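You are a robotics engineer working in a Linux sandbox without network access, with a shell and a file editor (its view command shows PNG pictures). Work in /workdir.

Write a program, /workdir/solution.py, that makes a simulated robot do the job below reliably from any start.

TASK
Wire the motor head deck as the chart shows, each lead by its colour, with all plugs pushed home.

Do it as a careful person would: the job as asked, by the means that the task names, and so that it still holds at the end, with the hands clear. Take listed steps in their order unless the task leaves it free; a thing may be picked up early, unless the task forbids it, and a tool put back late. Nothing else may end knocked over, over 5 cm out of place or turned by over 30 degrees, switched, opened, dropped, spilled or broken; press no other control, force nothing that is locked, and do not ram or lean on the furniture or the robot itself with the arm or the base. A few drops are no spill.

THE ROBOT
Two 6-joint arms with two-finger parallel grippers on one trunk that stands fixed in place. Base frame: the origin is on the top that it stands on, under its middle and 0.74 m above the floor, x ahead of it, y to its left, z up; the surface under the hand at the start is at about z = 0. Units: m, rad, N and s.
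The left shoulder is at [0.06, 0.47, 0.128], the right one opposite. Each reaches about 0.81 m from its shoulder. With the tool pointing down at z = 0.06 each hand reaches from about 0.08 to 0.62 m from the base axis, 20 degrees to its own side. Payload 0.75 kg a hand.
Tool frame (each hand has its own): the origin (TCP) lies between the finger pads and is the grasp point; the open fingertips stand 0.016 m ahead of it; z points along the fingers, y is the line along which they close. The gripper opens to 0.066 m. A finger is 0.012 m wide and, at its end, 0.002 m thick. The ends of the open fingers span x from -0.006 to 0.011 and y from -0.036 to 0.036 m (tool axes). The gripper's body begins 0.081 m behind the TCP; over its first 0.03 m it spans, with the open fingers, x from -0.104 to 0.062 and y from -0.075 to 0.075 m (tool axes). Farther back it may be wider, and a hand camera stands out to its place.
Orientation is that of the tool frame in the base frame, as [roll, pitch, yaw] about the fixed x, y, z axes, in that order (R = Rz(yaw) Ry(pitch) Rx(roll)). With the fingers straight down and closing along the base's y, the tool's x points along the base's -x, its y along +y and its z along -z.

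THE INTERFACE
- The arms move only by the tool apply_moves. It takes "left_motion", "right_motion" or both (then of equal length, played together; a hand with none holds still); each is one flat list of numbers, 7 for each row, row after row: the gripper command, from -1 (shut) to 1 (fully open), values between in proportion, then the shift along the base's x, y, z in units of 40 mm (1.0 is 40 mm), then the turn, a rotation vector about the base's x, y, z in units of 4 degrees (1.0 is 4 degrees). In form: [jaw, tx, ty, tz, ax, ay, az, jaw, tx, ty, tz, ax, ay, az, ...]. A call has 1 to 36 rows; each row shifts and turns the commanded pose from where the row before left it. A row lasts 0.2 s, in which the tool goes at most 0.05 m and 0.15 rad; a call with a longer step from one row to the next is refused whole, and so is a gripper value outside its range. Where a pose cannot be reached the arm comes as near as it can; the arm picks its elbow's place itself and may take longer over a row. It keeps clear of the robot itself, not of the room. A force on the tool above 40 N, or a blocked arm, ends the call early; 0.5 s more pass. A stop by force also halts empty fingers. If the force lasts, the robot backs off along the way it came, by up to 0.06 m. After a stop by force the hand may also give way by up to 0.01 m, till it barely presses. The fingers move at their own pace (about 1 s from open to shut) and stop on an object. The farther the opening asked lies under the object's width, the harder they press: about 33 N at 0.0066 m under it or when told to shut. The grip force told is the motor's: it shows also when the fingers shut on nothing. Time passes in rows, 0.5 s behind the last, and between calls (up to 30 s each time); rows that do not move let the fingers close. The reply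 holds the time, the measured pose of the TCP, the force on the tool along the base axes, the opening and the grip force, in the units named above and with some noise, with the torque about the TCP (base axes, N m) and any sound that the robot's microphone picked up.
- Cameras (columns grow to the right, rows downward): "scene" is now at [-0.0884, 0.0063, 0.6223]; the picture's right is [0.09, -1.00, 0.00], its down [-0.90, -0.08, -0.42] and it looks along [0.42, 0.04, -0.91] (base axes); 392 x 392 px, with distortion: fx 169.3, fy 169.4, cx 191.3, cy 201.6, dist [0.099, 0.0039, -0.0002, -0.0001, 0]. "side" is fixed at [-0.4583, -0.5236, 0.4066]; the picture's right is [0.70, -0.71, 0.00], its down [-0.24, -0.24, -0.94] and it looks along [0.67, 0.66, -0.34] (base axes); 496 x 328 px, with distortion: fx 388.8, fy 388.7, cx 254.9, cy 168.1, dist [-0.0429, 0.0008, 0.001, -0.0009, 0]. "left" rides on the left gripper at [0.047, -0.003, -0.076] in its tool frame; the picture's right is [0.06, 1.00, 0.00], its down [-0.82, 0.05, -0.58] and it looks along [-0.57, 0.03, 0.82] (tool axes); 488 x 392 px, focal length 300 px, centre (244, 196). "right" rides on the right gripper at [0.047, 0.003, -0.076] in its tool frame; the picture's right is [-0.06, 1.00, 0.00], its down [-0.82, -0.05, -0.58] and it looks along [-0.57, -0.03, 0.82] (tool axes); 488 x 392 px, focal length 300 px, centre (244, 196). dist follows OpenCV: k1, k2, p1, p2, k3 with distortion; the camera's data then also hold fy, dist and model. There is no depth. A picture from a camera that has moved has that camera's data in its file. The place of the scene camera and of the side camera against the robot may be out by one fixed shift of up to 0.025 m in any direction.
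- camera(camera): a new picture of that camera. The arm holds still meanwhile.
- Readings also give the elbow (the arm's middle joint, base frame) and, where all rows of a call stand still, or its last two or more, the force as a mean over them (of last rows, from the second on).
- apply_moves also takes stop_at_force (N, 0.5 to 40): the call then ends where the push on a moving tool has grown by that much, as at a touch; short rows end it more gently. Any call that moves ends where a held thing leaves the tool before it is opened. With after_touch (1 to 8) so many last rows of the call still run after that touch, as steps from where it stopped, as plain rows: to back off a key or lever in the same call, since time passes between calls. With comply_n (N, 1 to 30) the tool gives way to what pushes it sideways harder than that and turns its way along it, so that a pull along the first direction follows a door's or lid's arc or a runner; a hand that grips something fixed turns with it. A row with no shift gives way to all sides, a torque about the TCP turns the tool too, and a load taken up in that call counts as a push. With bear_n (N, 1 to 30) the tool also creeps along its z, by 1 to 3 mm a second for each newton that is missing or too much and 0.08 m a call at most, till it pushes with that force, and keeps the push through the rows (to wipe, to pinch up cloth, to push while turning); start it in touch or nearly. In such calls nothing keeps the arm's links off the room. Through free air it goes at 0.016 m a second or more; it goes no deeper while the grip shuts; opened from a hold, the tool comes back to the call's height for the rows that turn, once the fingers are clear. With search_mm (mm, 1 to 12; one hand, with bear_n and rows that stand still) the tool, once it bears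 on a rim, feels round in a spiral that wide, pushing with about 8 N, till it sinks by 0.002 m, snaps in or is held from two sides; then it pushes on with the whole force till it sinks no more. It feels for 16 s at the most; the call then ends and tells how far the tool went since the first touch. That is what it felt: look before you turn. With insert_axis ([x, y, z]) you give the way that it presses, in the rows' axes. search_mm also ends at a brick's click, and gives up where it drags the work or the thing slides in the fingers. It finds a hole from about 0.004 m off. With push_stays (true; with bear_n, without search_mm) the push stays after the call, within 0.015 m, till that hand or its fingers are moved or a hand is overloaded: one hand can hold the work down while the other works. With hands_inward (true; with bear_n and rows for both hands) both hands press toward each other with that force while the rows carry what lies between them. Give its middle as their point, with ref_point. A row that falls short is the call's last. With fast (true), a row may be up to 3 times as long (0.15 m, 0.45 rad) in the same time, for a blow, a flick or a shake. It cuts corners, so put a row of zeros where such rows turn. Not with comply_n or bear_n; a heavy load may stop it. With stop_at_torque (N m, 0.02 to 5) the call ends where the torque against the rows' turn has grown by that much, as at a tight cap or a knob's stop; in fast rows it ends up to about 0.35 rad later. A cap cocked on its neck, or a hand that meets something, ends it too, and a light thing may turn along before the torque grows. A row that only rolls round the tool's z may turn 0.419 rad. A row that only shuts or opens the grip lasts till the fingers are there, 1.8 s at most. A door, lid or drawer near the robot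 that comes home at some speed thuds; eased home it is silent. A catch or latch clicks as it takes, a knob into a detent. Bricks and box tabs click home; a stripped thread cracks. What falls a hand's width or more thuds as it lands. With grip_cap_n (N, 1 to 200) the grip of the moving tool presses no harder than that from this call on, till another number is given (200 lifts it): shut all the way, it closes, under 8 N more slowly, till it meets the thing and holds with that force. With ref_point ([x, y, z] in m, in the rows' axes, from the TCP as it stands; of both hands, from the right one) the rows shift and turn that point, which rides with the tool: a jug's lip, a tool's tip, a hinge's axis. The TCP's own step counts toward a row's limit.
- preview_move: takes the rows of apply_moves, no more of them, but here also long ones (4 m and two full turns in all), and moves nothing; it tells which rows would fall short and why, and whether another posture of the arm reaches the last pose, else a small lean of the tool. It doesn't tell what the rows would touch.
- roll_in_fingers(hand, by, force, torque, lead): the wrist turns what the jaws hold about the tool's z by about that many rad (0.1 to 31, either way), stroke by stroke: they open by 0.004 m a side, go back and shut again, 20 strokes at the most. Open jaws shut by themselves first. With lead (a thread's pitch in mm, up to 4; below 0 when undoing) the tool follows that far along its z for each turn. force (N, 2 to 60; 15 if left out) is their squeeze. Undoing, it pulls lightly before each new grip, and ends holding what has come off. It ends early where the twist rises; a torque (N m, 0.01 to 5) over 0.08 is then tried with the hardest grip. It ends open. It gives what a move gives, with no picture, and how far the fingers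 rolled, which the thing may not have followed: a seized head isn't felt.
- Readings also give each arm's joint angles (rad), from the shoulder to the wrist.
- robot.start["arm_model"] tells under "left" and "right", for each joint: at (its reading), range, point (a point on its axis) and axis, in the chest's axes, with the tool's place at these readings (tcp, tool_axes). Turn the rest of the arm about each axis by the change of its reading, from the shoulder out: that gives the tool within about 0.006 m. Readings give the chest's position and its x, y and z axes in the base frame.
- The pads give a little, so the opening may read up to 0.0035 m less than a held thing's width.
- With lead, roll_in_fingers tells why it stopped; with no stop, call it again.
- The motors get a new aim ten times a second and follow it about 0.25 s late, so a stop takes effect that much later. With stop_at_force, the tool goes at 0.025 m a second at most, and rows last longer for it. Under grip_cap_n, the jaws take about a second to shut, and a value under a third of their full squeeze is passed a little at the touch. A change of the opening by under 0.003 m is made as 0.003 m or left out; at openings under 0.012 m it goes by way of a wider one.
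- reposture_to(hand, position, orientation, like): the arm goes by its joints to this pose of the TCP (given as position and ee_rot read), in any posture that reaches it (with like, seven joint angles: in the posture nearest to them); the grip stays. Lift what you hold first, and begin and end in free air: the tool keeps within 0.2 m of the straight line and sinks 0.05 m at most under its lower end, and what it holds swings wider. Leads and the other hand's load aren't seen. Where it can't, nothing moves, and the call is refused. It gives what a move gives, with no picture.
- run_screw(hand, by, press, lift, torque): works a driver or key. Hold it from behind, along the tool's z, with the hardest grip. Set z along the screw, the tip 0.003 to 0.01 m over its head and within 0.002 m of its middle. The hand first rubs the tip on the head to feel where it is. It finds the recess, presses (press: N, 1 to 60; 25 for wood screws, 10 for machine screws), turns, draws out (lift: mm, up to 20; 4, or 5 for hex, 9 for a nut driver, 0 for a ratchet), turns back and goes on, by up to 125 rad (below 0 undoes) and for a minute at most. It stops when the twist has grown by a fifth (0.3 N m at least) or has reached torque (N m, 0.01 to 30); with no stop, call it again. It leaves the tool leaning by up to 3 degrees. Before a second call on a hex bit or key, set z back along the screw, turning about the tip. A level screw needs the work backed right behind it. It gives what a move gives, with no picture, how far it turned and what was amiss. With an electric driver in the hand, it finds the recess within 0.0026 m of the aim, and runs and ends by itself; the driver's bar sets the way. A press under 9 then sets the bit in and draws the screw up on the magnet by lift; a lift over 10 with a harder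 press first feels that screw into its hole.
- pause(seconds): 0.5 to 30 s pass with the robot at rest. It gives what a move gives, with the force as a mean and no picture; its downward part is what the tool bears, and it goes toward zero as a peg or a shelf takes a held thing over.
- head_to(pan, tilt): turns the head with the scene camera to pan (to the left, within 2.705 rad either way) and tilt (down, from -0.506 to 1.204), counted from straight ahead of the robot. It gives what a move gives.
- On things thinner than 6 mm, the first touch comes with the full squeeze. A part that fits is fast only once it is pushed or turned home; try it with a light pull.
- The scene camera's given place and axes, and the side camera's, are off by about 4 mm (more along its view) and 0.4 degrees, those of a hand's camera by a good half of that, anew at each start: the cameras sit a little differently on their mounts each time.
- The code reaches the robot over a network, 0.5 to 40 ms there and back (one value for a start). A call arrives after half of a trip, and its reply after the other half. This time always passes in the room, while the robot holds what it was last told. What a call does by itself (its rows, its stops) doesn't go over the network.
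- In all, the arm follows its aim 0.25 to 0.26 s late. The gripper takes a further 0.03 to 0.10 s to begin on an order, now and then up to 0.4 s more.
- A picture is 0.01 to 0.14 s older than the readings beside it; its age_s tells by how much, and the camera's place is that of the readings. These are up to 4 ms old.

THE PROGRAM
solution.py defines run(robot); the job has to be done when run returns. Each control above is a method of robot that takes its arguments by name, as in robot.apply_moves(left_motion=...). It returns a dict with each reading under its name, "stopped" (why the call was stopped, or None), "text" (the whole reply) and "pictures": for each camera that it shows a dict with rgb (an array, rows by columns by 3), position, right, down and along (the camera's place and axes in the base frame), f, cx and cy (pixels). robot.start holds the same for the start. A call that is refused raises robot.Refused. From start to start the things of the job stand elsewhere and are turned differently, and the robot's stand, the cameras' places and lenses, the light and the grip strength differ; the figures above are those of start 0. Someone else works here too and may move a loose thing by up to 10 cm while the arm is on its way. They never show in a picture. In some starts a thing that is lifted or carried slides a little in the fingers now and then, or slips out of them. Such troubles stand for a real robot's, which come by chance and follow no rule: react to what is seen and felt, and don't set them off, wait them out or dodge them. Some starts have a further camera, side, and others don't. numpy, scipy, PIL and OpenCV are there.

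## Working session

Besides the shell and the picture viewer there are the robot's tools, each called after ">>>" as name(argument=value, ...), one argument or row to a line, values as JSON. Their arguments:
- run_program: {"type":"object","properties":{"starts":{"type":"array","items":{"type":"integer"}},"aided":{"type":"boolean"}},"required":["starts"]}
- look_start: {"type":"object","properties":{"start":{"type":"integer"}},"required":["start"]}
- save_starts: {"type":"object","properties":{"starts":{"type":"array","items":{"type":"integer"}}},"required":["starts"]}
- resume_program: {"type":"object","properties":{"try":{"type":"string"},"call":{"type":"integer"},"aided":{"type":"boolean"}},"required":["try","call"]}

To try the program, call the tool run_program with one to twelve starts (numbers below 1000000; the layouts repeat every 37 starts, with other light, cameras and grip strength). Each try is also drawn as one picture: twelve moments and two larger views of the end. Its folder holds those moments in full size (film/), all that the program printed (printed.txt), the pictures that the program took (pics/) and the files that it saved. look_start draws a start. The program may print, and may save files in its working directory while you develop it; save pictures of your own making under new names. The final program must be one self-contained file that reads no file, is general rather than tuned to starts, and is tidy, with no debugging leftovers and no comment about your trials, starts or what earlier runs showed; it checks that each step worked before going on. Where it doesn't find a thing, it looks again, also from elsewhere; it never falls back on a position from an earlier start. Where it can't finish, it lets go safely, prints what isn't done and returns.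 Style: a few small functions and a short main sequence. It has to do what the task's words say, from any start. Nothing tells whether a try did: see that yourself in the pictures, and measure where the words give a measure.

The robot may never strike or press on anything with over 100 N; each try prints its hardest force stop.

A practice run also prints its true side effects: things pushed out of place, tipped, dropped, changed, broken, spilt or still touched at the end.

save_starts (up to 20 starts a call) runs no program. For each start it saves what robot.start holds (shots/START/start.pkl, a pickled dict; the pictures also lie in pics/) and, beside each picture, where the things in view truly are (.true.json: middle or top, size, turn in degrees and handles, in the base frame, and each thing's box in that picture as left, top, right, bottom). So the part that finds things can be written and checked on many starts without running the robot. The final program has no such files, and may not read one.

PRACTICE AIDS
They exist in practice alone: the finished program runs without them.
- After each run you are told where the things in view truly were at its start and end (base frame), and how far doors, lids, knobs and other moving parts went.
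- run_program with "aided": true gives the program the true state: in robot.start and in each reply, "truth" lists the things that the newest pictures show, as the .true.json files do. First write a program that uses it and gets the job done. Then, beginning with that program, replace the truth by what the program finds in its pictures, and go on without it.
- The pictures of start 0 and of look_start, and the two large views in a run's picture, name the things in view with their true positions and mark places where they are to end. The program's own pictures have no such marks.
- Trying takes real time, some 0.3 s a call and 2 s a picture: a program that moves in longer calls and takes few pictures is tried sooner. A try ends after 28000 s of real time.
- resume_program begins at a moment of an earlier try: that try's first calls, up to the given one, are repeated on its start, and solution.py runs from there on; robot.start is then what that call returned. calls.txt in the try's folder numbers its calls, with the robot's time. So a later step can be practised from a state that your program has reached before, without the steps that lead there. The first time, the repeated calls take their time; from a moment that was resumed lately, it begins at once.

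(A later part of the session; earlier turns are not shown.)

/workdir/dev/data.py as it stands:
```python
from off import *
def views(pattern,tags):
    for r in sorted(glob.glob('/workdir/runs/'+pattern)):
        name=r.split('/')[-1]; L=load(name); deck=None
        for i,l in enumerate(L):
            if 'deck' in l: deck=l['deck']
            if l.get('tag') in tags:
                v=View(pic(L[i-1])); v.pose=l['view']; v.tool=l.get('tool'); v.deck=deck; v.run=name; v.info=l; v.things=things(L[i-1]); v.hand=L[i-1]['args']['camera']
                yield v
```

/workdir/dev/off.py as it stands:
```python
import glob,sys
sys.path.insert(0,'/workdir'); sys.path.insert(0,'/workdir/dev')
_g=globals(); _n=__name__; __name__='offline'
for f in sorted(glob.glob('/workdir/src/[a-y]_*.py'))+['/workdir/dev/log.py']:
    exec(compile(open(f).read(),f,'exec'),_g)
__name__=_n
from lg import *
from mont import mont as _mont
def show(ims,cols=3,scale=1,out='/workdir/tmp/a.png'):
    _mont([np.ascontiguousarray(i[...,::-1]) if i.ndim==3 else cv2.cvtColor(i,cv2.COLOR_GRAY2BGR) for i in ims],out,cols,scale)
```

```bash
cd /workdir; cat src/c_deck.py src/d_cal.py src/d_room.py
```

```text
# ---------------------------------------------------------------- the deck

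DISC_RADIUS, DISC_TOP = 0.148, 0.0142
BLOCKS = {"MAINS": np.array([[-60.4, 22.9, 0], [-22.9, 121.7, 40.3]]) * MM,
          "MOTOR": np.array([[11.2, 6.4, 0], [49.2, 106.4, 54.3]]) * MM,
          "SWITCH": np.array([[-120.3, -35.1, 0], [-82.9, 36.3, 44.4]]) * MM,
          "BOARD": np.array([[-51.9, -109.0, 0], [35.2, -33.8, 40.4]]) * MM}
MOTOR_BODY = np.array([[45, -5, 0], [120, 70, 70]]) * MM
SOCKETS = {f"{block} {name}": np.r_[BLOCKS[block][:, :2].mean(0) + np.array([x, y]) * MM, BLOCKS[block][1, 2]]
           for block, name, x, y in [("MAINS", "L", 0, 32), ("MAINS", "N", 0, 0), ("MAINS", "E", 0, -32),
                                     ("MOTOR", "E", 0, 32), ("MOTOR", "A", 0, 0), ("MOTOR", "B", 0, -32),
                                     ("SWITCH", "IN", 0, 17), ("SWITCH", "OUT", 0, -17), ("BOARD", "A", 23, 17),
                                     ("BOARD", "B", 23, -17), ("BOARD", "L", -23, 17), ("BOARD", "N", -23, -17)]}
CORNERS = np.array([[x, y, top] for (x0, y0, _), (x1, y1, top) in BLOCKS.values() for x, y in ((x0, y0), (x1, y1))])
OPEN_FINGERS = [np.array([(0, 158), (140, 116), (156, 120), (160, 166), (80, 392), (0, 392)]),
                np.array([(488, 158), (346, 116), (330, 120), (326, 166), (400, 392), (488, 392)])]
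RED, GREEN, LIGHT, DARK, RING = range(5)


def sample(image, pixels, how=cv2.INTER_LINEAR):
    return cv2.remap(image, pixels[..., 0].astype("f4"), pixels[..., 1].astype("f4"), how, borderValue=0)


def deck_edges():
    """Points on the deck's edges, each with its direction, its kind of contrast and the normals of its two faces."""
    edges = []
    for block, kind in (("SWITCH", RED), ("BOARD", GREEN), ("MAINS", LIGHT)):
        (x0, y0, _), (x1, y1, top) = BLOCKS[block]
        corners, normals = np.array([(x0, y0, 0), (x1, y0, 0), (x1, y1, 0), (x0, y1, 0)]), [-Y, X, Y, -X]
        for i in range(4):
            a, b, high, low = corners[i], corners[(i + 1) % 4], top * Z, DISC_TOP * Z
            for start, end, face, count in ((a + high, b + high, Z, 12), (b + low, a + low, -Z, 6), (b + high, b + low, normals[(i + 1) % 4], 4)):
                edges += [(start + (end - start) * (k + 0.5) / count, end - start, kind, face, normals[i]) for k in range(count)]
    edges += [(level(a) * DISC_RADIUS + DISC_TOP * Z, level(a + np.pi / 2), DARK, Z, level(a)) for a in np.arange(90) * 4 * DEG]
    for name, place in SOCKETS.items():
        radius, kind = (2.2 * MM, DARK) if name.startswith("MAINS") else (2.6 * MM, RING)
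        edges += [(place + level(a) * radius, level(a + np.pi / 2), kind, Z, -Z) for a in np.arange(8) * 45 * DEG]
    points, along, kinds, face, other = map(np.array, zip(*edges))
    return points, along / np.linalg.norm(along, axis=1)[:, None], kinds, face, other


EDGES = deck_edges()


def hidden(points, eye):
    """Which points of the deck its blocks hide from the eye."""
    covered = np.zeros(len(points), bool)
    for low, high in [*BLOCKS.values(), MOTOR_BODY]:
        a, b = (low + MM - points) / (eye - points + 1e-9), (high - MM - points) / (eye - points + 1e-9)
        covered |= np.maximum(np.minimum(a, b).max(1), 0) < np.maximum(a, b).min(1)
    return covered


def outline(view, camera):
    """The deck's outline points that this camera pose (deck axes) shows: points, kinds, pixels and inward normals."""
    points, along, kinds, face, other = EDGES
    to_eye = camera[:3, 3] - points
    front = (face * to_eye).sum(1) > 0
    keep = (front != ((other * to_eye).sum(1) > 0)) & (to_eye @ camera[:3, 2] < -0.03) & ~hidden(points, camera[:3, 3])
    pixels = view.project(points[keep], camera)
    tangent = view.project((points + along * MM)[keep], camera) - pixels
    tangent *= np.where(front[keep], 1, -1)[:, None] / (np.linalg.norm(tangent, axis=1)[:, None] + 1e-9)
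    return points[keep], kinds[keep], pixels, tangent[:, ::-1] * [1, -1]


def contrasts(rgb):
    r, g, b = cv2.split(rgb.astype("f4"))
    light = np.log((r + g + b) / 3 + 25)
    return [2 * (r - g) / (r + g + 40), 3 * (g - r) / (r + g + 40), 0.8 * light, -0.8 * light, 1.5 * light]


def free_part(view):
    free = cv2.fillPoly(np.ones(view.rgb.shape[:2], "f4"), OPEN_FINGERS, 0)
    return cv2.erode(free, np.ones((5, 5)), borderValue=0)


def nudged(pose, step):
    return frame(turn(step[:3]) @ pose[:3, :3], pose[:3, 3] + step[3:])


def coarse_cameras(view, camera, layers, free):
    """Camera poses near the given one, at which the deck's outline lies best on the picture's edges."""
    slopes = [[cv2.Sobel(cv2.GaussianBlur(layer, (0, 0), 2.5), -1, *way, scale=1.5) * free for way in ((1, 0), (0, 1))] for layer in layers[:RING]]
    shifts, found = np.array(list(itertools.product(range(-48, 49, 4), repeat=2))), []
    for roll, ahead in itertools.product(np.arange(-6, 7, 3) * DEG, (-0.01, 0, 0.01)):
        trial = camera @ frame(turn(roll * Z), ahead * Z)
        _, kinds, pixels, normals = outline(view, trial)
        score = np.zeros(len(shifts))
        for kind in set(kinds) - {RING}:
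            at, normal = pixels[kinds == kind, None] + shifts, normals[kinds == kind]
            score += np.tanh(sample(slopes[kind][0], at) * normal[:, :1] + sample(slopes[kind][1], at) * normal[:, 1:]).sum(0)
        right, down = shifts[score.argmax()] / 330
        found.append((score.max(), trial @ frame(turn([down, -right, 0]))))
    return [pose for _, pose in sorted(found, key=lambda item: -item[0])[:3]]


def edge_offsets(layers, free, kinds, pixels, normals, spread):
    """How far along its normal each outline point finds its edge, and how clearly."""
    steps = np.arange(-3 * spread - 2, 3 * spread + 2.1, 0.5)
    at = pixels[:, None] + steps[:, None] * normals[:, None]
    strength = np.zeros(at.shape[:2])
    for kind in set(kinds):
        line = sample(layers[kind], at[kinds == kind])
        if kind != RING:
            strength[kinds == kind, 2:-2] = line[:, 4:] - line[:, :-4]
        elif spread <= 2:
            strength[kinds == kind, 3:-3] = line[:, 3:-3] - np.maximum(line[:, 6:], line[:, :-6])
    strength = (np.maximum(strength, 0) * sample(free, at, cv2.INTER_NEAREST)) ** 4
    weight = strength / (0.15**4 + strength.max(1, keepdims=True)) * np.exp(-0.5 * (steps / spread) ** 2)
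    total = weight.sum(1) + 1e-9
    return weight @ steps / total, total / (total + 0.5)


def fit_camera(view, camera, layers, free, doubt, spreads=(6, 4, 4, 3, 2, 2, 1.5, 1.5, 1, 1, 1)):
    """Pulls the camera's pose till the deck's outline lies on the edges; also gives how many points agree."""
    moved = np.zeros(6)
    for spread in spreads:
        points, kinds, pixels, normals = outline(view, camera)
        offsets, clear = edge_offsets(layers, free, kinds, pixels, normals, spread)
        slope = np.array([((view.project(points, nudged(camera, d)) - pixels) * normals).sum(1) for d in np.eye(6) * 1e-5]).T / 1e-5
        weight = 2 * clear / (spread**2 + (1.5 * offsets) ** 2)
        step = np.linalg.solve(slope.T * weight @ slope + np.diag(doubt**-2), slope.T * weight @ offsets - moved / doubt**2)
        camera, moved = nudged(camera, step), moved + step
    return (clear / (1 + 2 * offsets**2)).sum(), camera


def track_deck(view, deck):
    """The camera's pose in the deck's axes, from an open hand's picture, and how many outline points agree."""
    layers, free = contrasts(view.rgb), free_part(view)
    sharp = [cv2.GaussianBlur(layer, (0, 0), 0.7) for layer in layers]
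    starts = coarse_cameras(view, np.linalg.inv(deck) @ view.pose, layers, free)
    return max((fit_camera(view, start, sharp, free, np.repeat([0.07, 0.012], 3)) for start in starts), key=lambda fit: fit[0])


def patches(view, mask):
    """Middle and area, on the level of the blocks' tops, of each solid patch of the mask."""
    size = 2 * int(0.005 * view.focal / view.pose[2, 3] + 0.5) + 1
    mask = cv2.morphologyEx(cv2.morphologyEx(mask.astype("u1"), cv2.MORPH_OPEN, np.ones((2, 2))), cv2.MORPH_CLOSE, np.ones((3, 3)))
    found = []
    for contour in cv2.findContours(cv2.morphologyEx(mask, cv2.MORPH_OPEN, np.ones((size, size))), cv2.RETR_EXTERNAL, cv2.CHAIN_APPROX_NONE)[0]:
        moments = cv2.moments(cv2.convexHull(view.on_level(contour[:, 0], 0.035)[:, :2].astype("f4")))
        if moments["m00"] > 5e-4:
            found.append((np.array([moments["m10"], moments["m01"], 0]) / moments["m00"], moments["m00"]))
    return found


def rough_deck(view):
    """The deck's pose from its red and its green block, or None."""
    red, green = contrasts(cv2.GaussianBlur(view.rgb, (0, 0), 0.7))[:2]
    switch, board = (BLOCKS[name].mean(0) * [1, 1, 0] for name in ("SWITCH", "BOARD"))
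    best, deck = 12, None
    for (a, area_a), (b, area_b) in itertools.product(patches(view, red > 0.55), patches(view, (green > 0.3) & (view.rgb[..., 1] > view.rgb[..., 2]))):
        misfit = ((np.linalg.norm(b - a) - np.linalg.norm(board - switch)) / 0.01) ** 2 + (np.log([area_a / 0.0028, area_b / 0.0065]) ** 2).sum() / 0.15
        if misfit < best and np.linalg.norm(a) < 0.6:
            axes = turn((np.arctan2(*(b - a)[1::-1]) - np.arctan2(*(board - switch)[1::-1])) * Z)
            best, deck = misfit, frame(axes, (a + b) / 2 - axes @ (switch + board) / 2)
    return deck


# ---------------------------------------------------------------- calibration

def looking_pose(arm, eye, target, heading):
    """The tool's pose that points its camera from the eye at the target, drawn toward the shoulder till it is in reach."""
    for back in np.arange(0, 0.4, 0.02):
        place = eye + unit((SHOULDER * [1, arm.side, 1] - eye) * [1, 1, 0]) * back
        along = unit(target - place)
        right = unit(np.cross(along, level(heading)))
        pose = frame(np.c_[right, np.cross(along, right), along], place) @ np.linalg.inv(arm.mount())
        if arm.reaches(pose):
            return pose
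    raise Trouble("no place to look from")


def park(arm):
    arm.move(hand_pose(np.pi - arm.side * 45 * DEG, 0, np.array([0.22, 0.36 * arm.side, 0.24])))


def adjust(arms, deck, sightings):
    """Fits the arms' joint and camera errors and the deck's pose to all sightings of the deck."""
    doubt = np.r_[np.array([2, 2, 2, 4, 3, 4, 0.25, 0.25, 0.25]) * DEG, np.array([2, 2, 3]) * MM]

    def misfit(x):
        pose, rows = frame(turn(x[2] * Z), [x[0], x[1], 0]), [x[3:] / np.tile(doubt, len(arms))]
        for arm, view, camera in sightings:
            errors = x[3:].reshape(-1, 12)[arms.index(arm)]
            eye = arm.tool(view.q, errors) @ np.linalg.inv(chain(view.q, arm.side)[0]) @ view.given @ frame(turn(errors[6:9]), errors[9:])
            gap = carry(np.linalg.inv(eye) @ pose, CORNERS) - carry(np.linalg.inv(camera), CORNERS)
            rows.append((gap / [1.5 * MM, 1.5 * MM, 2 * MM]).ravel())
        return np.concatenate(rows)

    start = np.r_[deck[:2, 3], turn_of(deck[:3, :3])[2], np.ravel([arm.errors for arm in arms])]
    x = least_squares(misfit, start, loss="soft_l1", f_scale=2, x_scale=0.01, ftol=1e-4).x
    for arm, errors in zip(arms, x[3:].reshape(-1, 12)):
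        arm.errors = errors
    return frame(turn(x[2] * Z), [x[0], x[1], 0])


def find_deck(robot):
    for pan, tilt in ((0, 1.1), (0.3, 1.2), (-0.3, 1.2), (0, 0.8)):
        robot.head_to(pan=pan, tilt=tilt)
        deck = rough_deck(View(robot.camera(camera="scene")["pictures"]["scene"]))
        if deck is not None:
            return deck
    raise Trouble("the deck was not found")


def calibrate(arms, deck):
    """Each hand looks at the deck from several sides, which tells where the deck and the hands truly are."""
    sightings = []
    for arm in arms:
        seen = 0
        for swing, aside, height in ((90, 0.05, 0.3), (90, 0.17, 0.2), (135, 0.1, 0.24), (180, 0.06, 0.25), (45, 0.03, 0.24), (0, 0.13, 0.22), (-45, 0.08, 0.25), (-80, 0.08, 0.24)):
            heading, middle = np.pi - arm.side * swing * DEG, deck[:3, 3] + [-0.02, 0, 0.03]
            eye = np.maximum(middle + level(heading) * aside + height * Z, [0.1, -1, 0])
            arm.move(looking_pose(arm, eye, middle - level(heading) * 0.02, heading))
            view = arm.look()
            guesses = [deck] if seen else [deck, rough_deck(view)]
            agree, camera = max((track_deck(view, guess) for guess in guesses if guess is not None), key=lambda fit: fit[0])
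            note("calib", arm.name, round(agree), ((view.pose @ np.linalg.inv(camera))[:3, 3] - deck[:3, 3]) / MM)
            if agree > 70:
                sightings.append((arm, view, camera))
                deck, seen = adjust(arms, deck, sightings), seen + 1
        park(arm)
        if seen < 4:
            raise Trouble(f"the {arm.name} hand did not see the deck")
    return deck


# ---------------------------------------------------------------- room for the hands

PIN, BODY, CONE, THICK = np.array([14, 24, 9, 11]) * MM
CLAMPS = np.radians([60, -60, 140, -140])
HAND = np.array([[x, side * y, z] for side in (-1, 0, 1) for x, y, z in (
    (-0.104, 0.035, -0.105), (-0.104, 0.035, -0.16), (-0.06, 0.04, -0.081), (0.062, 0.04, -0.081), (0.075, 0.04, -0.11),
    (-0.03, 0.075, -0.081), (0.03, 0.075, -0.081), (0.025, 0.03, -0.045), (-0.025, 0.03, -0.045))])


class Deck:
    """The deck where it stands, and which of its sockets have been filled."""

    def __init__(self, pose):
        self.pose, self.middle, self.filled = pose, pose[:3, 3], {}
        self.sockets = {name: carry(pose, place) for name, place in SOCKETS.items()}

    def local(self, places):
        return carry(np.linalg.inv(self.pose), places)

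    def rim(self, angle, beyond=0.0):
        return carry(self.pose, level(angle) * (DISC_RADIUS + beyond))

    def covers(self, places, margin=0.0):
        """Which places lie over the disc or over one of its clamps."""
        local = self.local(places)
        over = np.hypot(local[..., 0], local[..., 1]) < DISC_RADIUS + margin
        for angle in CLAMPS:
            over |= (abs(local @ level(angle) - DISC_RADIUS) < 0.02 + margin) & (abs(local @ level(angle + np.pi / 2)) < 0.011 + margin)
        return over

    def headroom(self, pose):
        """How far the hand's body stays above the bench, the wired deck, the chart behind it and the robot's own parts."""
        places = carry(pose, HAND)
        x, y, z = self.local(places).T
        tops = [self.covers(places, 0.005) * 0.025, (abs(y) < 0.34) * np.clip(2 * (x - 0.125), 0, 0.26),
                (np.hypot(places[:, 0] + 0.14 * z, places[:, 1]) < 0.05) * 0.6,
                (np.hypot(places[:, 0] - SHOULDER[0], abs(places[:, 1]) - SHOULDER[1]) < 0.085) * 0.2]
        for (x0, y0, _), (x1, y1, top) in [*BLOCKS.values(), MOTOR_BODY]:
            tops.append(((x0 - 0.005 < x) & (x < x1 + 0.005) & (y0 - 0.005 < y) & (y < y1 + 0.005)) * (top + BODY))
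        return (z - np.max(tops, axis=0)).min()

    def suits(self, arm, *poses):
        return all(arm.reaches(pose) and self.headroom(pose) > 0.002 for pose in poses)


def rise(arm, height):
    pose = arm.tool()
    if pose[2, 3] < height - 0.003:
        arm.move(shifted(pose, (height - pose[2, 3]) * Z))


def travel(arm, pose, height):
    """Up to that height, over and down to the pose."""
    arm.move(*(shifted(end, (height - end[2, 3]) * Z) for end in (arm.tool(), pose) if end[2, 3] < height - 0.005), pose)


def make_way(arms, arm):
    for other in arms:
        if other is not arm and other.side * other.tool()[1, 3] < 0.3:
            rise(other, 0.18)
            park(other)
```

```bash
cd /workdir; cat src/e_see.py; cat dev/log.py dev/f6.py; cat dev/t60.py dev/t59.py
```

```text
# ---------------------------------------------------------------- seeing the leads

PAD, GRIP = np.array([-0.001, 0, 0.01]), 0.032
# Red over green, blue over green, and green, as logarithms relative to the bench top: in shade, in glare, and their spread.
TINTS = {"brown": [(0.55, -0.25, -1.25), (0.24, 0.01, -0.4), (0.09, 0.1, 0.26)], "black": [(-0.03, 0.08, -1.7), (-0.04, 0.14, -0.65), (0.09, 0.08, 0.22)],
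         "blue": [(-0.55, 0.9, -0.9), (-0.3, 0.65, -0.3), (0.18, 0.18, 0.4)], "green": [(-1.05, -0.75, -0.3), (-0.75, -0.45, 0.15), (0.2, 0.18, 0.4)],
         "red": [(1.3, 0.1, -1.35), (0.7, 0.1, -0.5), (0.18, 0.13, 0.35)], "white": [(-0.04, 0.13, 0.12), (-0.06, 0.17, 0.35), (0.07, 0.065, 0.15)]}
BARE, ROUGHLY_BARE = [(0, 0, -0.3), (0, 0, 0), (0.08, 0.07, 0.3)], [(0, 0, -0.01), (0, 0, 0), (0.21, 0.3, 0.8)]
# Half the width along the length.
PLUG_SHAPE = [-BODY / 2 - CONE, -BODY / 2, 1e-5 - BODY / 2, BODY / 2, BODY / 2 + 1e-5], [2 * MM, 3.9 * MM, THICK / 2, THICK / 2, -MM]
CORD_SHAPE = [0], [1.8 * MM]


def tints(rgb):
    r, g, b = cv2.split(np.log(cv2.GaussianBlur(rgb.astype("f4"), (0, 0), 0.6) + 12))
    return np.dstack([r - g, b - g, g])


def bench_tint(seen):
    return np.median(seen[seen[..., 2] >= np.median(seen[..., 2])], axis=0)


def likeness(relative, tint):
    shade, glare, spread = np.array(tint, "f4")
    away, line = (relative - shade) / spread, (glare - shade) / spread
    return np.exp(-0.5 * ((away - np.clip(away @ line / (line @ line), 0, 1)[..., None] * line) ** 2).sum(-1)).astype("f4")


def shades(seen, shown, size):
    """The bench top's tint behind each pixel, with its soft shadows but without what lies on it."""
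    usual = bench_tint(seen[shown > 0] if shown.any() else seen)
    weight = cv2.erode(shown * likeness(seen - usual, ROUGHLY_BARE) ** 2, np.ones((5, 5)))
    return usual + cv2.GaussianBlur((seen - usual) * weight[..., None], (0, 0), size) / (cv2.GaussianBlur(weight, (0, 0), size)[..., None] + 0.05)


def flat_grid(along, across, cell):
    x, y = np.meshgrid(np.arange(-along, along + cell / 2, cell), np.arange(-across, across + cell / 2, cell))
    return np.dstack([x, y, 0 * x])


class BenchView:
    """An open hand's picture of the bench: where the bench shows, and what lies on it."""

    def __init__(self, view, deck):
        self.view, seen = view, tints(view.rgb)
        pixels = np.indices(seen.shape[1::-1]).T.reshape(-1, 2)
        floor = view.on_level(pixels, 0)
        x, y, _ = deck.local(floor).T
        covered = deck.covers(floor, MM) | deck.covers(view.on_level(pixels, DISC_TOP), MM)
        self.shown = free_part(view) * ~covered.reshape(seen.shape[:2])
        relative = seen - shades(seen, self.shown, 0.01 * view.focal / view.pose[2, 3])
        self.bare = likeness(relative, BARE)
        before_chart = ((x < 0.17) | (abs(y) > 0.33)).reshape(seen.shape[:2])
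        likes = np.array([likeness(relative, tint) for tint in TINTS.values()])
        self.like = dict(zip(TINTS, np.minimum(1.3 * likes, 1) * (likes == likes.max(0)) * self.shown * before_chart))
        self.middle = view.on_level([view.centre], THICK / 2)[0]

    def at(self, image, pose, along, across, cell=MM):
        return sample(image, self.view.project(carry(pose, flat_grid(along, across, cell))))

    def clutter(self, pose, along, across, but=None):
        """How much of this patch is covered, but for the lead of that colour; what the picture does not show counts a little."""
        free = self.bare if but is None else self.bare + cv2.dilate(self.like[but], np.ones((5, 5)))
        return np.where(self.at(self.shown, pose, along, across) > 0.5, self.at(free, pose, along, across) < 0.2, 0.1).mean()

    def match(self, colour, shape, length, centre, reach, headings, cell):
        """Scores and poses of the shape wherever it fits near the centre, the best first."""
        x, y, _ = np.moveaxis(flat_grid(length, 0.012, cell), 2, 0)
        mask, found = np.clip((np.interp(x, *shape) - abs(y)) / cell + 0.5, 0, 1).astype("f4"), []
        for heading in headings:
            pose = frame(turn(heading * Z), centre)
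            patch = self.at(self.like[colour], pose, reach + length, reach + 0.012, cell)
            grain = (np.indices(patch.shape).sum(0) % 2 * 0.16).astype("f4")
            scores = cv2.matchTemplate(patch + grain, mask, cv2.TM_CCOEFF_NORMED)
            peaks = (scores > 0.5) & (scores == cv2.dilate(scores, np.ones((9, 9))))
            found += [(score, pose @ frame(origin=middle)) for score, middle in zip(scores[peaks], flat_grid(reach, reach, cell)[peaks])]
        return sorted((fit for fit in found if self.at(self.shown, fit[1], 0.016, 0.008, 0.008).all()), key=lambda fit: -fit[0])

    def plugs(self, colour, centre=None, reach=0.21):
        """The score and the pose, with x toward the pin, of each plug of this colour that lies near the centre."""
        plugs = []
        for _, pose in self.match(colour, PLUG_SHAPE, 0.03, self.middle if centre is None else centre, reach, np.arange(24) * 15 * DEG, 1.5 * MM):
            if len(plugs) < 4 and all(np.any(abs(carry(np.linalg.inv(other), pose[:3, 3])) > [0.025, 0.009, 1]) for _, other in plugs):
                headings = heading_of(pose) + np.arange(-10, 11, 2) * DEG
                plugs += self.match(colour, PLUG_SHAPE, 0.03, pose[:3, 3], 3 * MM, np.r_[headings, headings + np.pi], 0.5 * MM)[:1]
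        return [plug for plug in plugs if plug[0] > 0.68]

    def cords(self, colour, centre=None, reach=0.21):
        """The same for straight stretches of its cord."""
        centre = (self.middle if centre is None else centre) * [1, 1, 0] + 2 * MM * Z
        return self.match(colour, CORD_SHAPE, 0.015, centre, reach, np.arange(24) * 15 * DEG, MM)


def see_hole(view, place):
    """How clearly the picture shows a socket's hole near this place, and where."""
    radius = np.linalg.norm(flat_grid(3 * MM, 3 * MM, 0.2 * MM), axis=2) / MM
    ring = np.interp(radius, [1.7, 2.3, 2.8, 3.1], [-1, 1, 1, 0]).astype("f4")
    patch = sample(np.log(view.rgb.min(2).astype("f4") + 30), view.project(place + flat_grid(7 * MM, 7 * MM, 0.2 * MM)))
    scores = np.nan_to_num(cv2.matchTemplate(patch, ring, cv2.TM_CCOEFF_NORMED, mask=(radius < 3).astype("f4")), posinf=0)
    return scores.max(), place + flat_grid(4 * MM, 4 * MM, 0.2 * MM).reshape(-1, 3)[scores.argmax()]


def held_pose(slant, tilt=0.0):
    """Pose in the tool's axes of a well-gripped plug's tip, x along the plug, when it slants from the fingers toward the camera."""
    axes = turn(tilt * X) @ turn((slant - np.pi / 2) * Y) @ np.diag([1, -1, -1])
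    return frame(axes, PAD + axes[:, 0] * GRIP)


def slant_of(held):
    return np.arctan2(held[0, 0], held[2, 0])


def held_outline(half):
    """Weighted points on a held plug's silhouette, measured from its tip: its right, left, upper and lower edges in the picture."""
    def line(start, end, count, weight):
        return np.c_[np.linspace(start, end, count) * MM, np.full(count, weight / count)]

    right, left = (np.r_[line((-15.5, half * s, 4), (-17.5, half * s, 4), 3, 0.4), line((-6, 1.65 * s, 0), (-2, 1.65 * s, 0), 3, 0.6),
                         line((-42, 3.2 * s, 0), (-46.3, 2.5 * s, 0), 5, 0.7)] for s in (-1, 1))
    upper = np.r_[line((-14.3, -4, 5.2), (-14.3, -2.6, 5.2), 3, 0.75), line((-14.3, 4, 5.2), (-14.3, 2.6, 5.2), 3, 0.75),
                  line((-0.3, -0.5, 1.2), (-0.3, 0.5, 1.2), 3, 1.2)]
    lower = np.r_[line((-38.3, -4.8, -3.5), (-38.3, 4.8, -3.5), 2, 0.8), line((-46.8, -2.1, -1.3), (-46.8, 2.1, -1.3), 2, 0.6)]
    return right, left, upper, lower


def silhouette_maps(views):
    """How clearly an edge runs through each pixel with bare bench to its right, left, above and below, in the pictures that show most of it."""
    seen = np.array([tints(view.rgb) for view in views])
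    bare = likeness(seen - bench_tint(seen[:, 30:115, 190:300]), ROUGHLY_BARE)
    barest = cv2.GaussianBlur(bare.transpose(1, 2, 0), (0, 0), 1).argmax(2)
    share = cv2.GaussianBlur(np.eye(len(views), dtype="f4")[barest], (0, 0), 1.5).transpose(2, 0, 1)
    smooth, maps = cv2.GaussianBlur(sum(view.rgb * part[..., None] for view, part in zip(views, share)), (0, 0), 0.7), []
    for right, down in ((1, 0), (-1, 0), (0, -1), (0, 1)):
        slope = np.linalg.norm(cv2.Sobel(smooth, -1, abs(right), abs(down), scale=0.125), axis=2)
        peak = cv2.dilate(slope, np.ones((1 + 6 * abs(down), 1 + 6 * abs(right))))
        maps.append(slope / (peak + 5) * np.roll((bare * share).sum(0), (-3 * down, -3 * right), (0, 1)))
    return maps


def see_held(views, camera, width):
    """How well a plug's silhouette fits between the fingers in these pictures, and its pose there."""
    def search(maps, near, usual, cell, reach):
        middle, axes = carry(near, -PIN * X), usual[:3, :3]
        ray = unit(middle - camera[:3, 3])
        steps = np.stack(np.meshgrid(*(np.arange(-n, n + 1) for n in reach)), -1).reshape(-1, 3) * cell * MM
        tips, facing = middle + steps @ [unit(np.cross(Y, ray)), Y, ray] + PIN * axes[:, 0], [1, 1, np.clip(4 * ray @ axes[:, 0], -1, 1)]
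        score = sum(sample(edges, views[0].project(tips[:, None] + (part[:, :3] * facing) @ axes.T, camera)) @ part[:, 3] for edges, part in zip(maps, outline))
        score -= (((tips - usual[:3, 3]) @ axes / [0.01, 0.008, 0.006] + [0.15, 0, 0]) ** 2).sum(1)
        return score.max(), frame(axes, tips[score.argmax()])

    sharp, outline = silhouette_maps(views), held_outline(5.4 if width < 0.011 else 6.4)
    soft = [cv2.GaussianBlur(edges, (0, 0), 1.3) * 1.5 for edges in sharp]
    rough = sorted((search(soft, usual, usual, (0.7, 0.7, 2), (14, 4, 4)) for usual in map(held_pose, np.arange(4, 110, 5) * DEG)), key=lambda fit: -fit[0])
    score, held = max((search(sharp, held, held_pose(slant_of(held) + more * DEG, tilt * DEG), (0.25, 0.25, 0.8), (3, 3, 3))
                       for _, held in rough[:3] for more in (-3, -1.5, 0, 1.5, 3) for tilt in (-4, -2, 0, 2, 4)), key=lambda fit: fit[0])
    return score, shifted(held, MM * unit((camera - held)[:3, 3]))


# ---- development only
import pickle, traceback, time
np.set_printoptions(precision=2, suppress=True, linewidth=200)
LOG = []
CLOCK = [0]
NOTES = open("notes.txt", "w") if __name__ != "offline" else __import__("sys").stdout
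def note(*a):
    print("%6.1f #%d" % (CLOCK[0], sum(1 for l in LOG if 'call' in l)), *a, file=NOTES, flush=True)
def keep(**k):
    LOG.append(k)
class Logged:
    def __init__(s, robot):
        s.robot, s.start, s.Refused, s.truth = robot, robot.start, robot.Refused, robot.start.get("truth")
    def __getattr__(s, name):
        def call(**k):
            r = getattr(s.robot, name)(**k)
            CLOCK[0] = r.get("t", CLOCK[0])
            if "truth" in r: s.truth = r["truth"]
            q = {a: b for a, b in r.items() if a != "pictures"}
            q["pictures"] = {c: {a: (cv2.imencode(".png", b)[1] if a == "rgb" else b) for a, b in p.items()} for c, p in (r.get("pictures") or {}).items()}
            LOG.append(dict(call=name, args=k, reply=q))
            if name == "apply_moves" and (r["stopped"] or "out of reach" in r["text"] or "heard" in r):
                note("   !", (r["stopped"] or "")[:110], [(a, b) for a, b in r.items() if "reach" in a or a == "heard"])
            return r
        return call
def logged(main):
    def run(robot):
        t = time.time()
        try:
            main(Logged(robot))
        except Exception:
            traceback.print_exc(file=__import__("sys").stdout)
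        print("wall %.0f cpu %.0f" % (time.time() - t, time.process_time()))
        pickle.dump(LOG, open("log.pkl", "wb"))
    return run
def keep_view(arm, tag, **k):
    v = arm.look(); keep(view=v.pose, tag=tag, tool=arm.tool(), **k); return v
def true_plug(arm, colour):
    P=[t for t in (arm.robot.truth or []) if t['name']==colour+' bullet plug']
    if not P: return None
    t=min(P,key=lambda t:np.linalg.norm(t['centre']-arm.tool()[:3,3]))
    return (np.array(t['centre'])/MM).round(), t.get('yaw'), t.get('tilt')
def true_held(arm, held):
    t=true_plug(arm, arm.colour)
    if t is None or t[1] is None: return None
    return "true slant %.0f dz %.1f"%(t[2]-np.arcsin(arm.tool()[2,0])/DEG, carry(arm.tool()@held,-0.0235*X)[2]/MM-t[0][2])
def keep_scene(arm, tag):
    if SCENES:
        arm.robot.camera(camera="side" if "side" in arm.robot.start["pictures"] else "scene"); keep(tag=tag, view=np.eye(4), colour=arm.colour)
SCENES = False
WIRING={'brown':('MAINS L','SWITCH IN'),'black':('SWITCH OUT','BOARD L'),'blue':('MAINS N','BOARD N'),'green':('MAINS E','MOTOR E'),'red':('BOARD A','MOTOR A'),'white':('BOARD B','MOTOR B')}
COUNT=6
def main(robot):
    arms=[Arm(robot,'left',1),Arm(robot,'right',-1)]
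    for arm in arms: park(arm)
    deck=Deck(calibrate(arms,find_deck(robot)))
    keep(deck=deck.pose,errors=[a.errors for a in arms])
    leads=[Lead(c,s,deck) for c,s in WIRING.items()]
    find_leads(arms,deck,leads)
    note({l.colour:None if l.place is None else (deck.local(l.place)[:2]/MM).round().tolist() for l in leads})
    leads=[l for l in leads if l.place is not None]
    for lead in sorted(leads,key=lambda l:np.linalg.norm((abs(deck.local(l.place))-[0,0.15,0])*[0.5,1,0]))[:COUNT]:
        wire(arms,deck,lead)
    for arm in arms[::-1]:
        make_way(arms,arm); arm.opening=OPEN
        travel(arm,looking_pose(arm,deck.middle+[-0.05,0.03*arm.side,0.26],deck.middle+[0.0,0,0.04],np.pi),0.2); keep_view(arm,'final')
    park(arms[0])
    print('missing',set(SOCKETS)-set(deck.filled))
run=logged(main)
# outcome vs neighbour position in hand axes
from off import *
import re
rows=[]
for pat in sys.argv[1:]:
  for r in sorted(glob.glob('/workdir/runs/'+pat)):
    name=r.split('/')[-1]; L=load(name); deck=Deck([l['deck'] for l in L if 'deck' in l][0]); filled={}; last=None
    for i,l in enumerate(L):
        if 'call' in l and l['call']=='apply_moves': last=l
        if l.get('tag') in('home','failed'):
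            s=l['socket']; T=l['tool']; place=deck.sockets[s]; h=heading_of(T)
            P=[x for x in things(L[i-1]) if x['name']==l['colour']+' bullet plug' and np.linalg.norm(np.array(x['centre'])[:2]-place[:2])<0.006]
            z=round((P[0]['centre'][2]-place[2])/MM-9.7) if P else None
            N=[(o,deck.sockets[o]-place) for o in filled if o!=s and np.linalg.norm((deck.sockets[o]-place)[:2])<0.04]
            for o,d in N:
                rows.append((round(abs((np.degrees(bearing(d)-h)+180)%360-180)),l['tag'],z,name[2:],s,o,round(slant_of(l['held'])/DEG),(carry(np.linalg.inv(T),deck.sockets[o]+0.033*Z)/MM).round().tolist()))
            if l['tag']=='home': filled[s]=1
for r in sorted(rows,key=lambda r:r[0]): print(*r)
# height history of plugs that ever stand >=1.5 mm high after HOME
from off import *
import re
for r in sorted(glob.glob('/workdir/runs/'+sys.argv[1])):
    name=r.split('/')[-1]; L=load(name); deck=Deck([l['deck'] for l in L if 'deck' in l][0]); n=0; H={}
    for l in L:
        n+='call' in l
        if l.get('tag')=='home': H[l['socket']]=(l['colour'],[])
        if 'call' in l:
            for s,(col,h) in H.items():
                P=[x for x in things(l) if x['name']==col+' bullet plug' and np.linalg.norm(np.array(x['centre'])[:2]-deck.sockets[s][:2])<0.006]
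                if P:
                    z=round((P[0]['centre'][2]-deck.sockets[s][2])/MM-9.7)
                    if not h or h[-1][1]!=z: h.append((n,z,P[0].get('tilt')))
    for s,(col,h) in H.items():
        if any(x[1]>=1 for x in h): print(name,s,h[:8])
```

```bash
cd /workdir/dev; ls ../runs | tail -40 | tr '\n' ' '; python3 t60.py '027_*' '026_*' '025_*' 2>&1 | head -150
```

```text
018_start44 019_start0 020_start0 020_start1 020_start11 020_start14 020_start15 020_start18 020_start2 020_start20 020_start3 020_start5 020_start7 020_start9 021_start0 021_start1 021_start2 021_start3 022_start0 023_start0 023_start1 023_start2 023_start3 024_start0 024_start1 024_start2 024_start3 025_start4 025_start5 025_start6 025_start7 026_start4 027_start10 027_start11 027_start12 027_start4 027_start5 027_start7 027_start8 027_start9 10 home 0 7_start4 MAINS E MAINS N 33 [16.0, 7.0, -22.0]
17 home 0 7_start9 MAINS E MAINS N 21 [22.0, 10.0, -16.0]
20 home 2 7_start12 MAINS E MAINS N 23 [18.0, 11.0, -15.0]
21 home 0 7_start10 MAINS E MAINS N 31 [17.0, 12.0, -21.0]
23 home 0 5_start4 MAINS E MAINS N 23 [21.0, 13.0, -14.0]
27 home 1 7_start12 BOARD N BOARD L 24 [17.0, 16.0, -17.0]
29 failed 2 7_start5 MAINS E MAINS N 27 [17.0, 16.0, -14.0]
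29 failed 6 7_start7 MAINS E MAINS N 31 [17.0, 16.0, -14.0]
29 home 1 7_start8 MAINS E MAINS N 26 [18.0, 14.0, -18.0]
29 failed 3 5_start4 BOARD N BOARD L 31 [17.0, -17.0, -17.0]
29 home 0 5_start5 MAINS E MAINS N 21 [21.0, 16.0, -18.0]
30 failed 3 5_start4 BOARD N BOARD L 31 [17.0, -16.0, -18.0]
30 failed 4 5_start4 BOARD N BOARD L 31 [18.0, -17.0, -16.0]
30 home 1 5_start6 MAINS E MAINS N 24 [18.0, 16.0, -16.0]
31 failed 2 5_start4 BOARD N BOARD L 29 [18.0, -16.0, -18.0]
34 home 0 5_start7 BOARD N BOARD L 18 [25.0, 19.0, -20.0]
36 failed 5 7_start10 MAINS N MAINS L 26 [16.0, -19.0, -12.0]
36 failed 4 7_start11 MAINS E MAINS N 24 [17.0, 18.0, -12.0]
37 failed 5 7_start12 MAINS N MAINS L 34 [10.0, -21.0, -13.0]
37 failed 6 7_start4 MAINS N MAINS L 28 [16.0, -20.0, -12.0]
38 failed 2 7_start10 BOARD N BOARD L 26 [16.0, 21.0, -15.0]
39 failed 2 5_start4 BOARD N BOARD L 26 [15.0, 22.0, -16.0]
40 failed 6 5_start4 BOARD N BOARD L 31 [15.0, 21.0, -14.0]
40 failed 2 5_start4 BOARD N BOARD L 28 [15.0, 23.0, -14.0]
40 failed 5 5_start4 BOARD N BOARD L 31 [15.0, 22.0, -13.0]
40 home 0 5_start4 BOARD N BOARD L 23 [17.0, 22.0, -17.0]
41 failed 5 7_start9 MAINS N MAINS L 26 [16.0, -21.0, -12.0]
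44 home 0 5_start5 BOARD N BOARD L 21 [16.0, 24.0, -18.0]
44 failed 2 5_start6 BOARD N BOARD L 24 [17.0, 24.0, -17.0]
44 home 1 5_start6 BOARD N BOARD L 29 [13.0, 24.0, -15.0]
47 home 0 7_start10 BOARD N BOARD L 27 [7.0, 26.0, -19.0]
55 home 0 7_start5 BOARD N BOARD L 21 [15.0, 27.0, -17.0]
57 home 1 5_start6 BOARD A BOARD B 38 [4.0, -27.0, -15.0]
58 home 0 5_start4 MAINS N MAINS L 23 [10.0, -27.0, -11.0]
58 home 0 5_start4 MAINS N MAINS L 30 [6.0, -26.0, -12.0]
60 home 1 7_start4 BOARD N BOARD L 29 [6.0, 30.0, -14.0]
63 home 0 7_start7 BOARD N BOARD L 22 [9.0, 32.0, -14.0]
64 home 0 7_start8 BOARD N BOARD L 31 [-2.0, 30.0, -17.0]
64 home 0 7_start9 BOARD N BOARD L 23 [8.0, 31.0, -10.0]
66 failed None 7_start9 MOTOR B MOTOR A 29 [-0.0, 29.0, -15.0]
69 home 0 7_start11 BOARD N BOARD L 28 [8.0, 31.0, -5.0]
70 home 0 7_start5 MAINS E MAINS N 32 [-5.0, 30.0, -13.0]
70 home 0 7_start7 MAINS E MAINS N 31 [-6.0, 30.0, -14.0]
74 home None 5_start5 BOARD B BOARD A 27 [-1.0, 32.0, -11.0]
76 home 0 7_start11 MAINS E MAINS N 26 [-4.0, 30.0, -13.0]
77 home 0 7_start11 MAINS N MAINS L 26 [-2.0, 31.0, -9.0]
78 home 0 7_start9 MAINS N MAINS L 27 [-4.0, 31.0, -10.0]
79 home 0 7_start8 MAINS N MAINS L 26 [-5.0, 30.0, -13.0]
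80 home 0 7_start5 MAINS N MAINS L 28 [-4.0, 32.0, -6.0]
81 home 0 7_start7 MAINS N MAINS L 21 [-6.0, 32.0, -14.0]
81 home 0 5_start6 MOTOR A MOTOR B 34 [-4.0, -32.0, -9.0]
82 home 0 7_start10 MAINS N MAINS L 26 [-9.0, 31.0, -12.0]
82 home 0 7_start12 MAINS N MAINS L 34 [-8.0, 31.0, -8.0]
90 home 0 5_start7 MAINS N MAINS L 32 [-13.0, 33.0, -4.0]
91 home 0 5_start5 MAINS N MAINS L 24 [-9.0, 32.0, -3.0]
91 home 1 5_start6 MAINS N MAINS L 22 [-6.0, 31.0, -6.0]
91 home 0 5_start6 MAINS N MAINS L 30 [-10.0, 32.0, -3.0]
92 home 1 7_start4 MAINS N MAINS L 27 [-11.0, 32.0, -4.0]
92 home 0 5_start5 MOTOR E MOTOR A 29 [-12.0, -32.0, -3.0]
95 home 0 7_start4 SWITCH IN SWITCH OUT 26 [-9.0, 33.0, -7.0]
107 failed None 7_start7 MOTOR B MOTOR A 19 [-12.0, 33.0, 10.0]
107 failed None 7_start9 MOTOR B MOTOR A 27 [-18.0, 30.0, -6.0]
107 home None 7_start9 MOTOR B MOTOR A 26 [-13.0, 30.0, -7.0]
108 home None 7_start5 MOTOR B MOTOR A 31 [-22.0, 30.0, -4.0]
109 home None 7_start10 MOTOR B MOTOR A 29 [-23.0, 29.0, -5.0]
109 home None 7_start4 MOTOR B MOTOR A 36 [-22.0, 30.0, -0.0]
109 home None 7_start8 MOTOR B MOTOR A 31 [-22.0, 30.0, -5.0]
110 home None 7_start12 MOTOR B MOTOR A 28 [-17.0, 30.0, -3.0]
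111 home 0 7_start7 MOTOR E MOTOR A 34 [-25.0, -30.0, -3.0]
112 home 0 7_start5 MOTOR E MOTOR A 29 [-25.0, -30.0, -3.0]
112 home 0 7_start8 MOTOR E MOTOR A 26 [-19.0, -31.0, -4.0]
112 home 0 7_start9 MOTOR E MOTOR A 26 [-19.0, -30.0, 0.0]
114 home None 7_start11 MOTOR B MOTOR A 46 [-22.0, 29.0, 6.0]
114 home 2 5_start4 SWITCH IN SWITCH OUT 28 [-18.0, 31.0, 4.0]
116 home 0 7_start11 MOTOR E MOTOR A 29 [-21.0, -29.0, 1.0]
116 home None 5_start4 BOARD B BOARD A 34 [-24.0, 29.0, 4.0]
117 home None 7_start11 BOARD B BOARD A 36 [-22.0, 30.0, 7.0]
117 home 0 5_start4 MOTOR E MOTOR A 30 [-20.0, -28.0, 5.0]
118 home 0 7_start4 MOTOR E MOTOR A 26 [-24.0, -28.0, 1.0]
118 home 0 5_start4 MOTOR E MOTOR A 31 [-24.0, -28.0, 4.0]
119 home 0 5_start4 MOTOR E MOTOR A 30 [-21.0, -28.0, 4.0]
119 home 0 5_start4 MOTOR E MOTOR A 30 [-20.0, -28.0, 6.0]
119 home 0 5_start4 MOTOR E MOTOR A 30 [-20.0, -28.0, 4.0]
119 home 0 5_start4 MOTOR E MOTOR A 30 [-23.0, -28.0, 6.0]
119 home 0 5_start4 MOTOR E MOTOR A 30 [-22.0, -28.0, 5.0]
120 home 0 7_start10 MOTOR E MOTOR A 33 [-28.0, -27.0, 0.0]
120 home 0 7_start12 MOTOR E MOTOR A 34 [-24.0, -28.0, 5.0]
120 home 0 5_start7 MOTOR E MOTOR A 36 [-25.0, -28.0, 5.0]
121 home None 7_start8 BOARD B BOARD A 36 [-27.0, 28.0, 6.0]
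121 home 0 5_start7 MOTOR E MOTOR A 30 [-21.0, -27.0, 3.0]
122 home None 7_start9 BOARD B BOARD A 28 [-25.0, 29.0, 2.0]
122 home 0 5_start6 MOTOR E MOTOR A 31 [-24.0, -27.0, 6.0]
122 home 0 5_start7 MOTOR E MOTOR A 30 [-22.0, -27.0, 3.0]
123 home None 7_start10 BOARD B BOARD A 31 [-27.0, 28.0, 5.0]
123 home None 7_start12 BOARD B BOARD A 31 [-26.0, 29.0, 3.0]
123 home None 7_start5 BOARD B BOARD A 34 [-26.0, 28.0, 6.0]
123 home None 7_start7 BOARD B BOARD A 26 [-29.0, 29.0, -2.0]
123 home 0 5_start7 MOTOR E MOTOR A 30 [-23.0, -26.0, 1.0]
123 home 0 5_start7 MOTOR E MOTOR A 30 [-25.0, -26.0, 0.0]
124 home None 5_start7 BOARD B BOARD A 32 [-26.0, 29.0, 6.0]
124 home None 5_start7 BOARD B BOARD A 30 [-28.0, 29.0, 2.0]
126 home None 7_start4 BOARD B BOARD A 32 [-30.0, 26.0, 9.0]
138 home None 5_start4 MOTOR B MOTOR A 29 [-31.0, 21.0, 4.0]
138 home None 5_start5 MOTOR B MOTOR A 28 [-29.0, 22.0, 1.0]
139 home None 5_start7 MOTOR B MOTOR A 29 [-30.0, 21.0, 6.0]
142 home None 7_start7 MOTOR B MOTOR A 31 [-31.0, -19.0, 7.0]
145 failed None 7_start9 MOTOR B MOTOR A 31 [-35.0, 20.0, 4.0]
157 home 0 7_start12 SWITCH IN SWITCH OUT 33 [-37.0, -13.0, 12.0]
158 home 0 7_start5 SWITCH OUT SWITCH IN 24 [-41.0, 13.0, 1.0]
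159 home 0 7_start8 SWITCH OUT SWITCH IN 22 [-33.0, 11.0, 1.0]
159 home 0 5_start6 SWITCH OUT SWITCH IN 24 [-36.0, 12.0, 7.0]
160 home 0 7_start7 SWITCH OUT SWITCH IN 22 [-42.0, 13.0, 0.0]
161 home 0 7_start11 SWITCH OUT SWITCH IN 24 [-40.0, 11.0, 3.0]
161 home 0 5_start7 SWITCH OUT SWITCH IN 24 [-39.0, 12.0, 2.0]
162 home 0 7_start10 SWITCH OUT SWITCH IN 28 [-42.0, 11.0, 4.0]
163 failed None 7_start9 MOTOR B MOTOR A 32 [-40.0, -9.0, 9.0]
170 home 0 7_start9 SWITCH OUT SWITCH IN 26 [-41.0, 6.0, 3.0]
```

```bash
cd /workdir; cat dev/off.py dev/t56.py dev/t22.py dev/t24.py
```

```text
import glob,sys
sys.path.insert(0,'/workdir'); sys.path.insert(0,'/workdir/dev')
_g=globals(); _n=__name__; __name__='offline'
for f in sorted(glob.glob('/workdir/src/[a-y]_*.py'))+['/workdir/dev/log.py']:
    exec(compile(open(f).read(),f,'exec'),_g)
__name__=_n
from lg import *
from mont import mont as _mont
def show(ims,cols=3,scale=1,out='/workdir/tmp/a.png'):
    _mont([np.ascontiguousarray(i[...,::-1]) if i.ndim==3 else cv2.cvtColor(i,cv2.COLOR_GRAY2BGR) for i in ims],out,cols,scale)
# push profiles: true height above home and force, per push
from off import *
import re
for r in sorted(glob.glob('/workdir/runs/'+sys.argv[1])):
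    name=r.split('/')[-1]; L=load(name); calls=[l for l in L if 'call' in l]; deck=Deck([l['deck'] for l in L if 'deck' in l][0])
    out=[]
    for line in open(r+'/notes.txt'):
        m=re.match(r'\s*([\d.]+) #(\d+) (.*)',line)
        if not m: continue
        n,t=int(m[2]),m[3]
        if t.startswith('====='): col=t.split()[1]
        if t.startswith('over'): sock=' '.join(t.split()[1:3]); out=[]
        if t.startswith('push'):
            l=calls[n-1]; hand='left' if 'left_motion' in l['args'] else 'right'; p=np.array(l['reply'][hand+'_position'])
            P=[x for x in things(l) if x['name']==col+' bullet plug']
            d=float(re.findall(r'-?[\d.]+',t)[5])
            z=min(P,key=lambda x:np.linalg.norm(np.array(x['centre'])[:2]-deck.sockets[sock][:2]))['centre'][2] if P else np.nan
            out.append('%.0f/%.1f:%.0f%s'%((z-deck.sockets[sock][2])/MM-9.7,d+14,l['reply'][hand+'_ft_force'][2],'*' if 'snap' in l['reply'].get('heard','') else ''))
        if t.startswith(('HOME','FAILED')): print(name[9:],hand[0],sock.ljust(10),t[:4],' '.join(out))
# pictures just before a given trouble (first per colour)
from off import *
import re
ims=[]
pat,tag=sys.argv[2],sys.argv[3]
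for r in sorted(glob.glob('/workdir/runs/'+sys.argv[1])):
    name=r.split('/')[-1]; L=load(name); idx=[i for i,l in enumerate(L) if 'call' in l]; seen=set(); prev=0; col=''
    for line in open(r+'/notes.txt'):
        m=re.match(r'\s*([\d.]+) #(\d+) (.*)',line)
        if not m: continue
        n=int(m[2]); t=m[3]
        if t.startswith(('survey','=====')): col=t.split()[1]
        if t.startswith(('HOME','TROUBLE')):
            if pat in t and col not in seen:
                seen.add(col)
                c=[i for i in range(idx[prev],idx[min(n,len(idx)-1)]) if L[i].get('tag')==tag]
                if c:
                    i=c[int(sys.argv[4])]; im=pic(L[i-1])['rgb'].copy()
                    if tag!='survey': im=im[0:260,114:374].copy()
                    cv2.putText(im,'%s %s #%d'%(name[9:],col,n),(2,im.shape[0]-6),0,0.6,(255,0,255),2); ims.append(im)
            prev=n
print(len(ims)); show(ims,4 if tag=='survey' else 6,0.85 if tag=='survey' else 1)
from data import *
ims=[]
for p in sys.argv[1:]:
    for v in list(views(p,['final']))[-1:]:
        ims.append(v.rgb[:300,60:440].copy())
show(ims,4,1.05)
```

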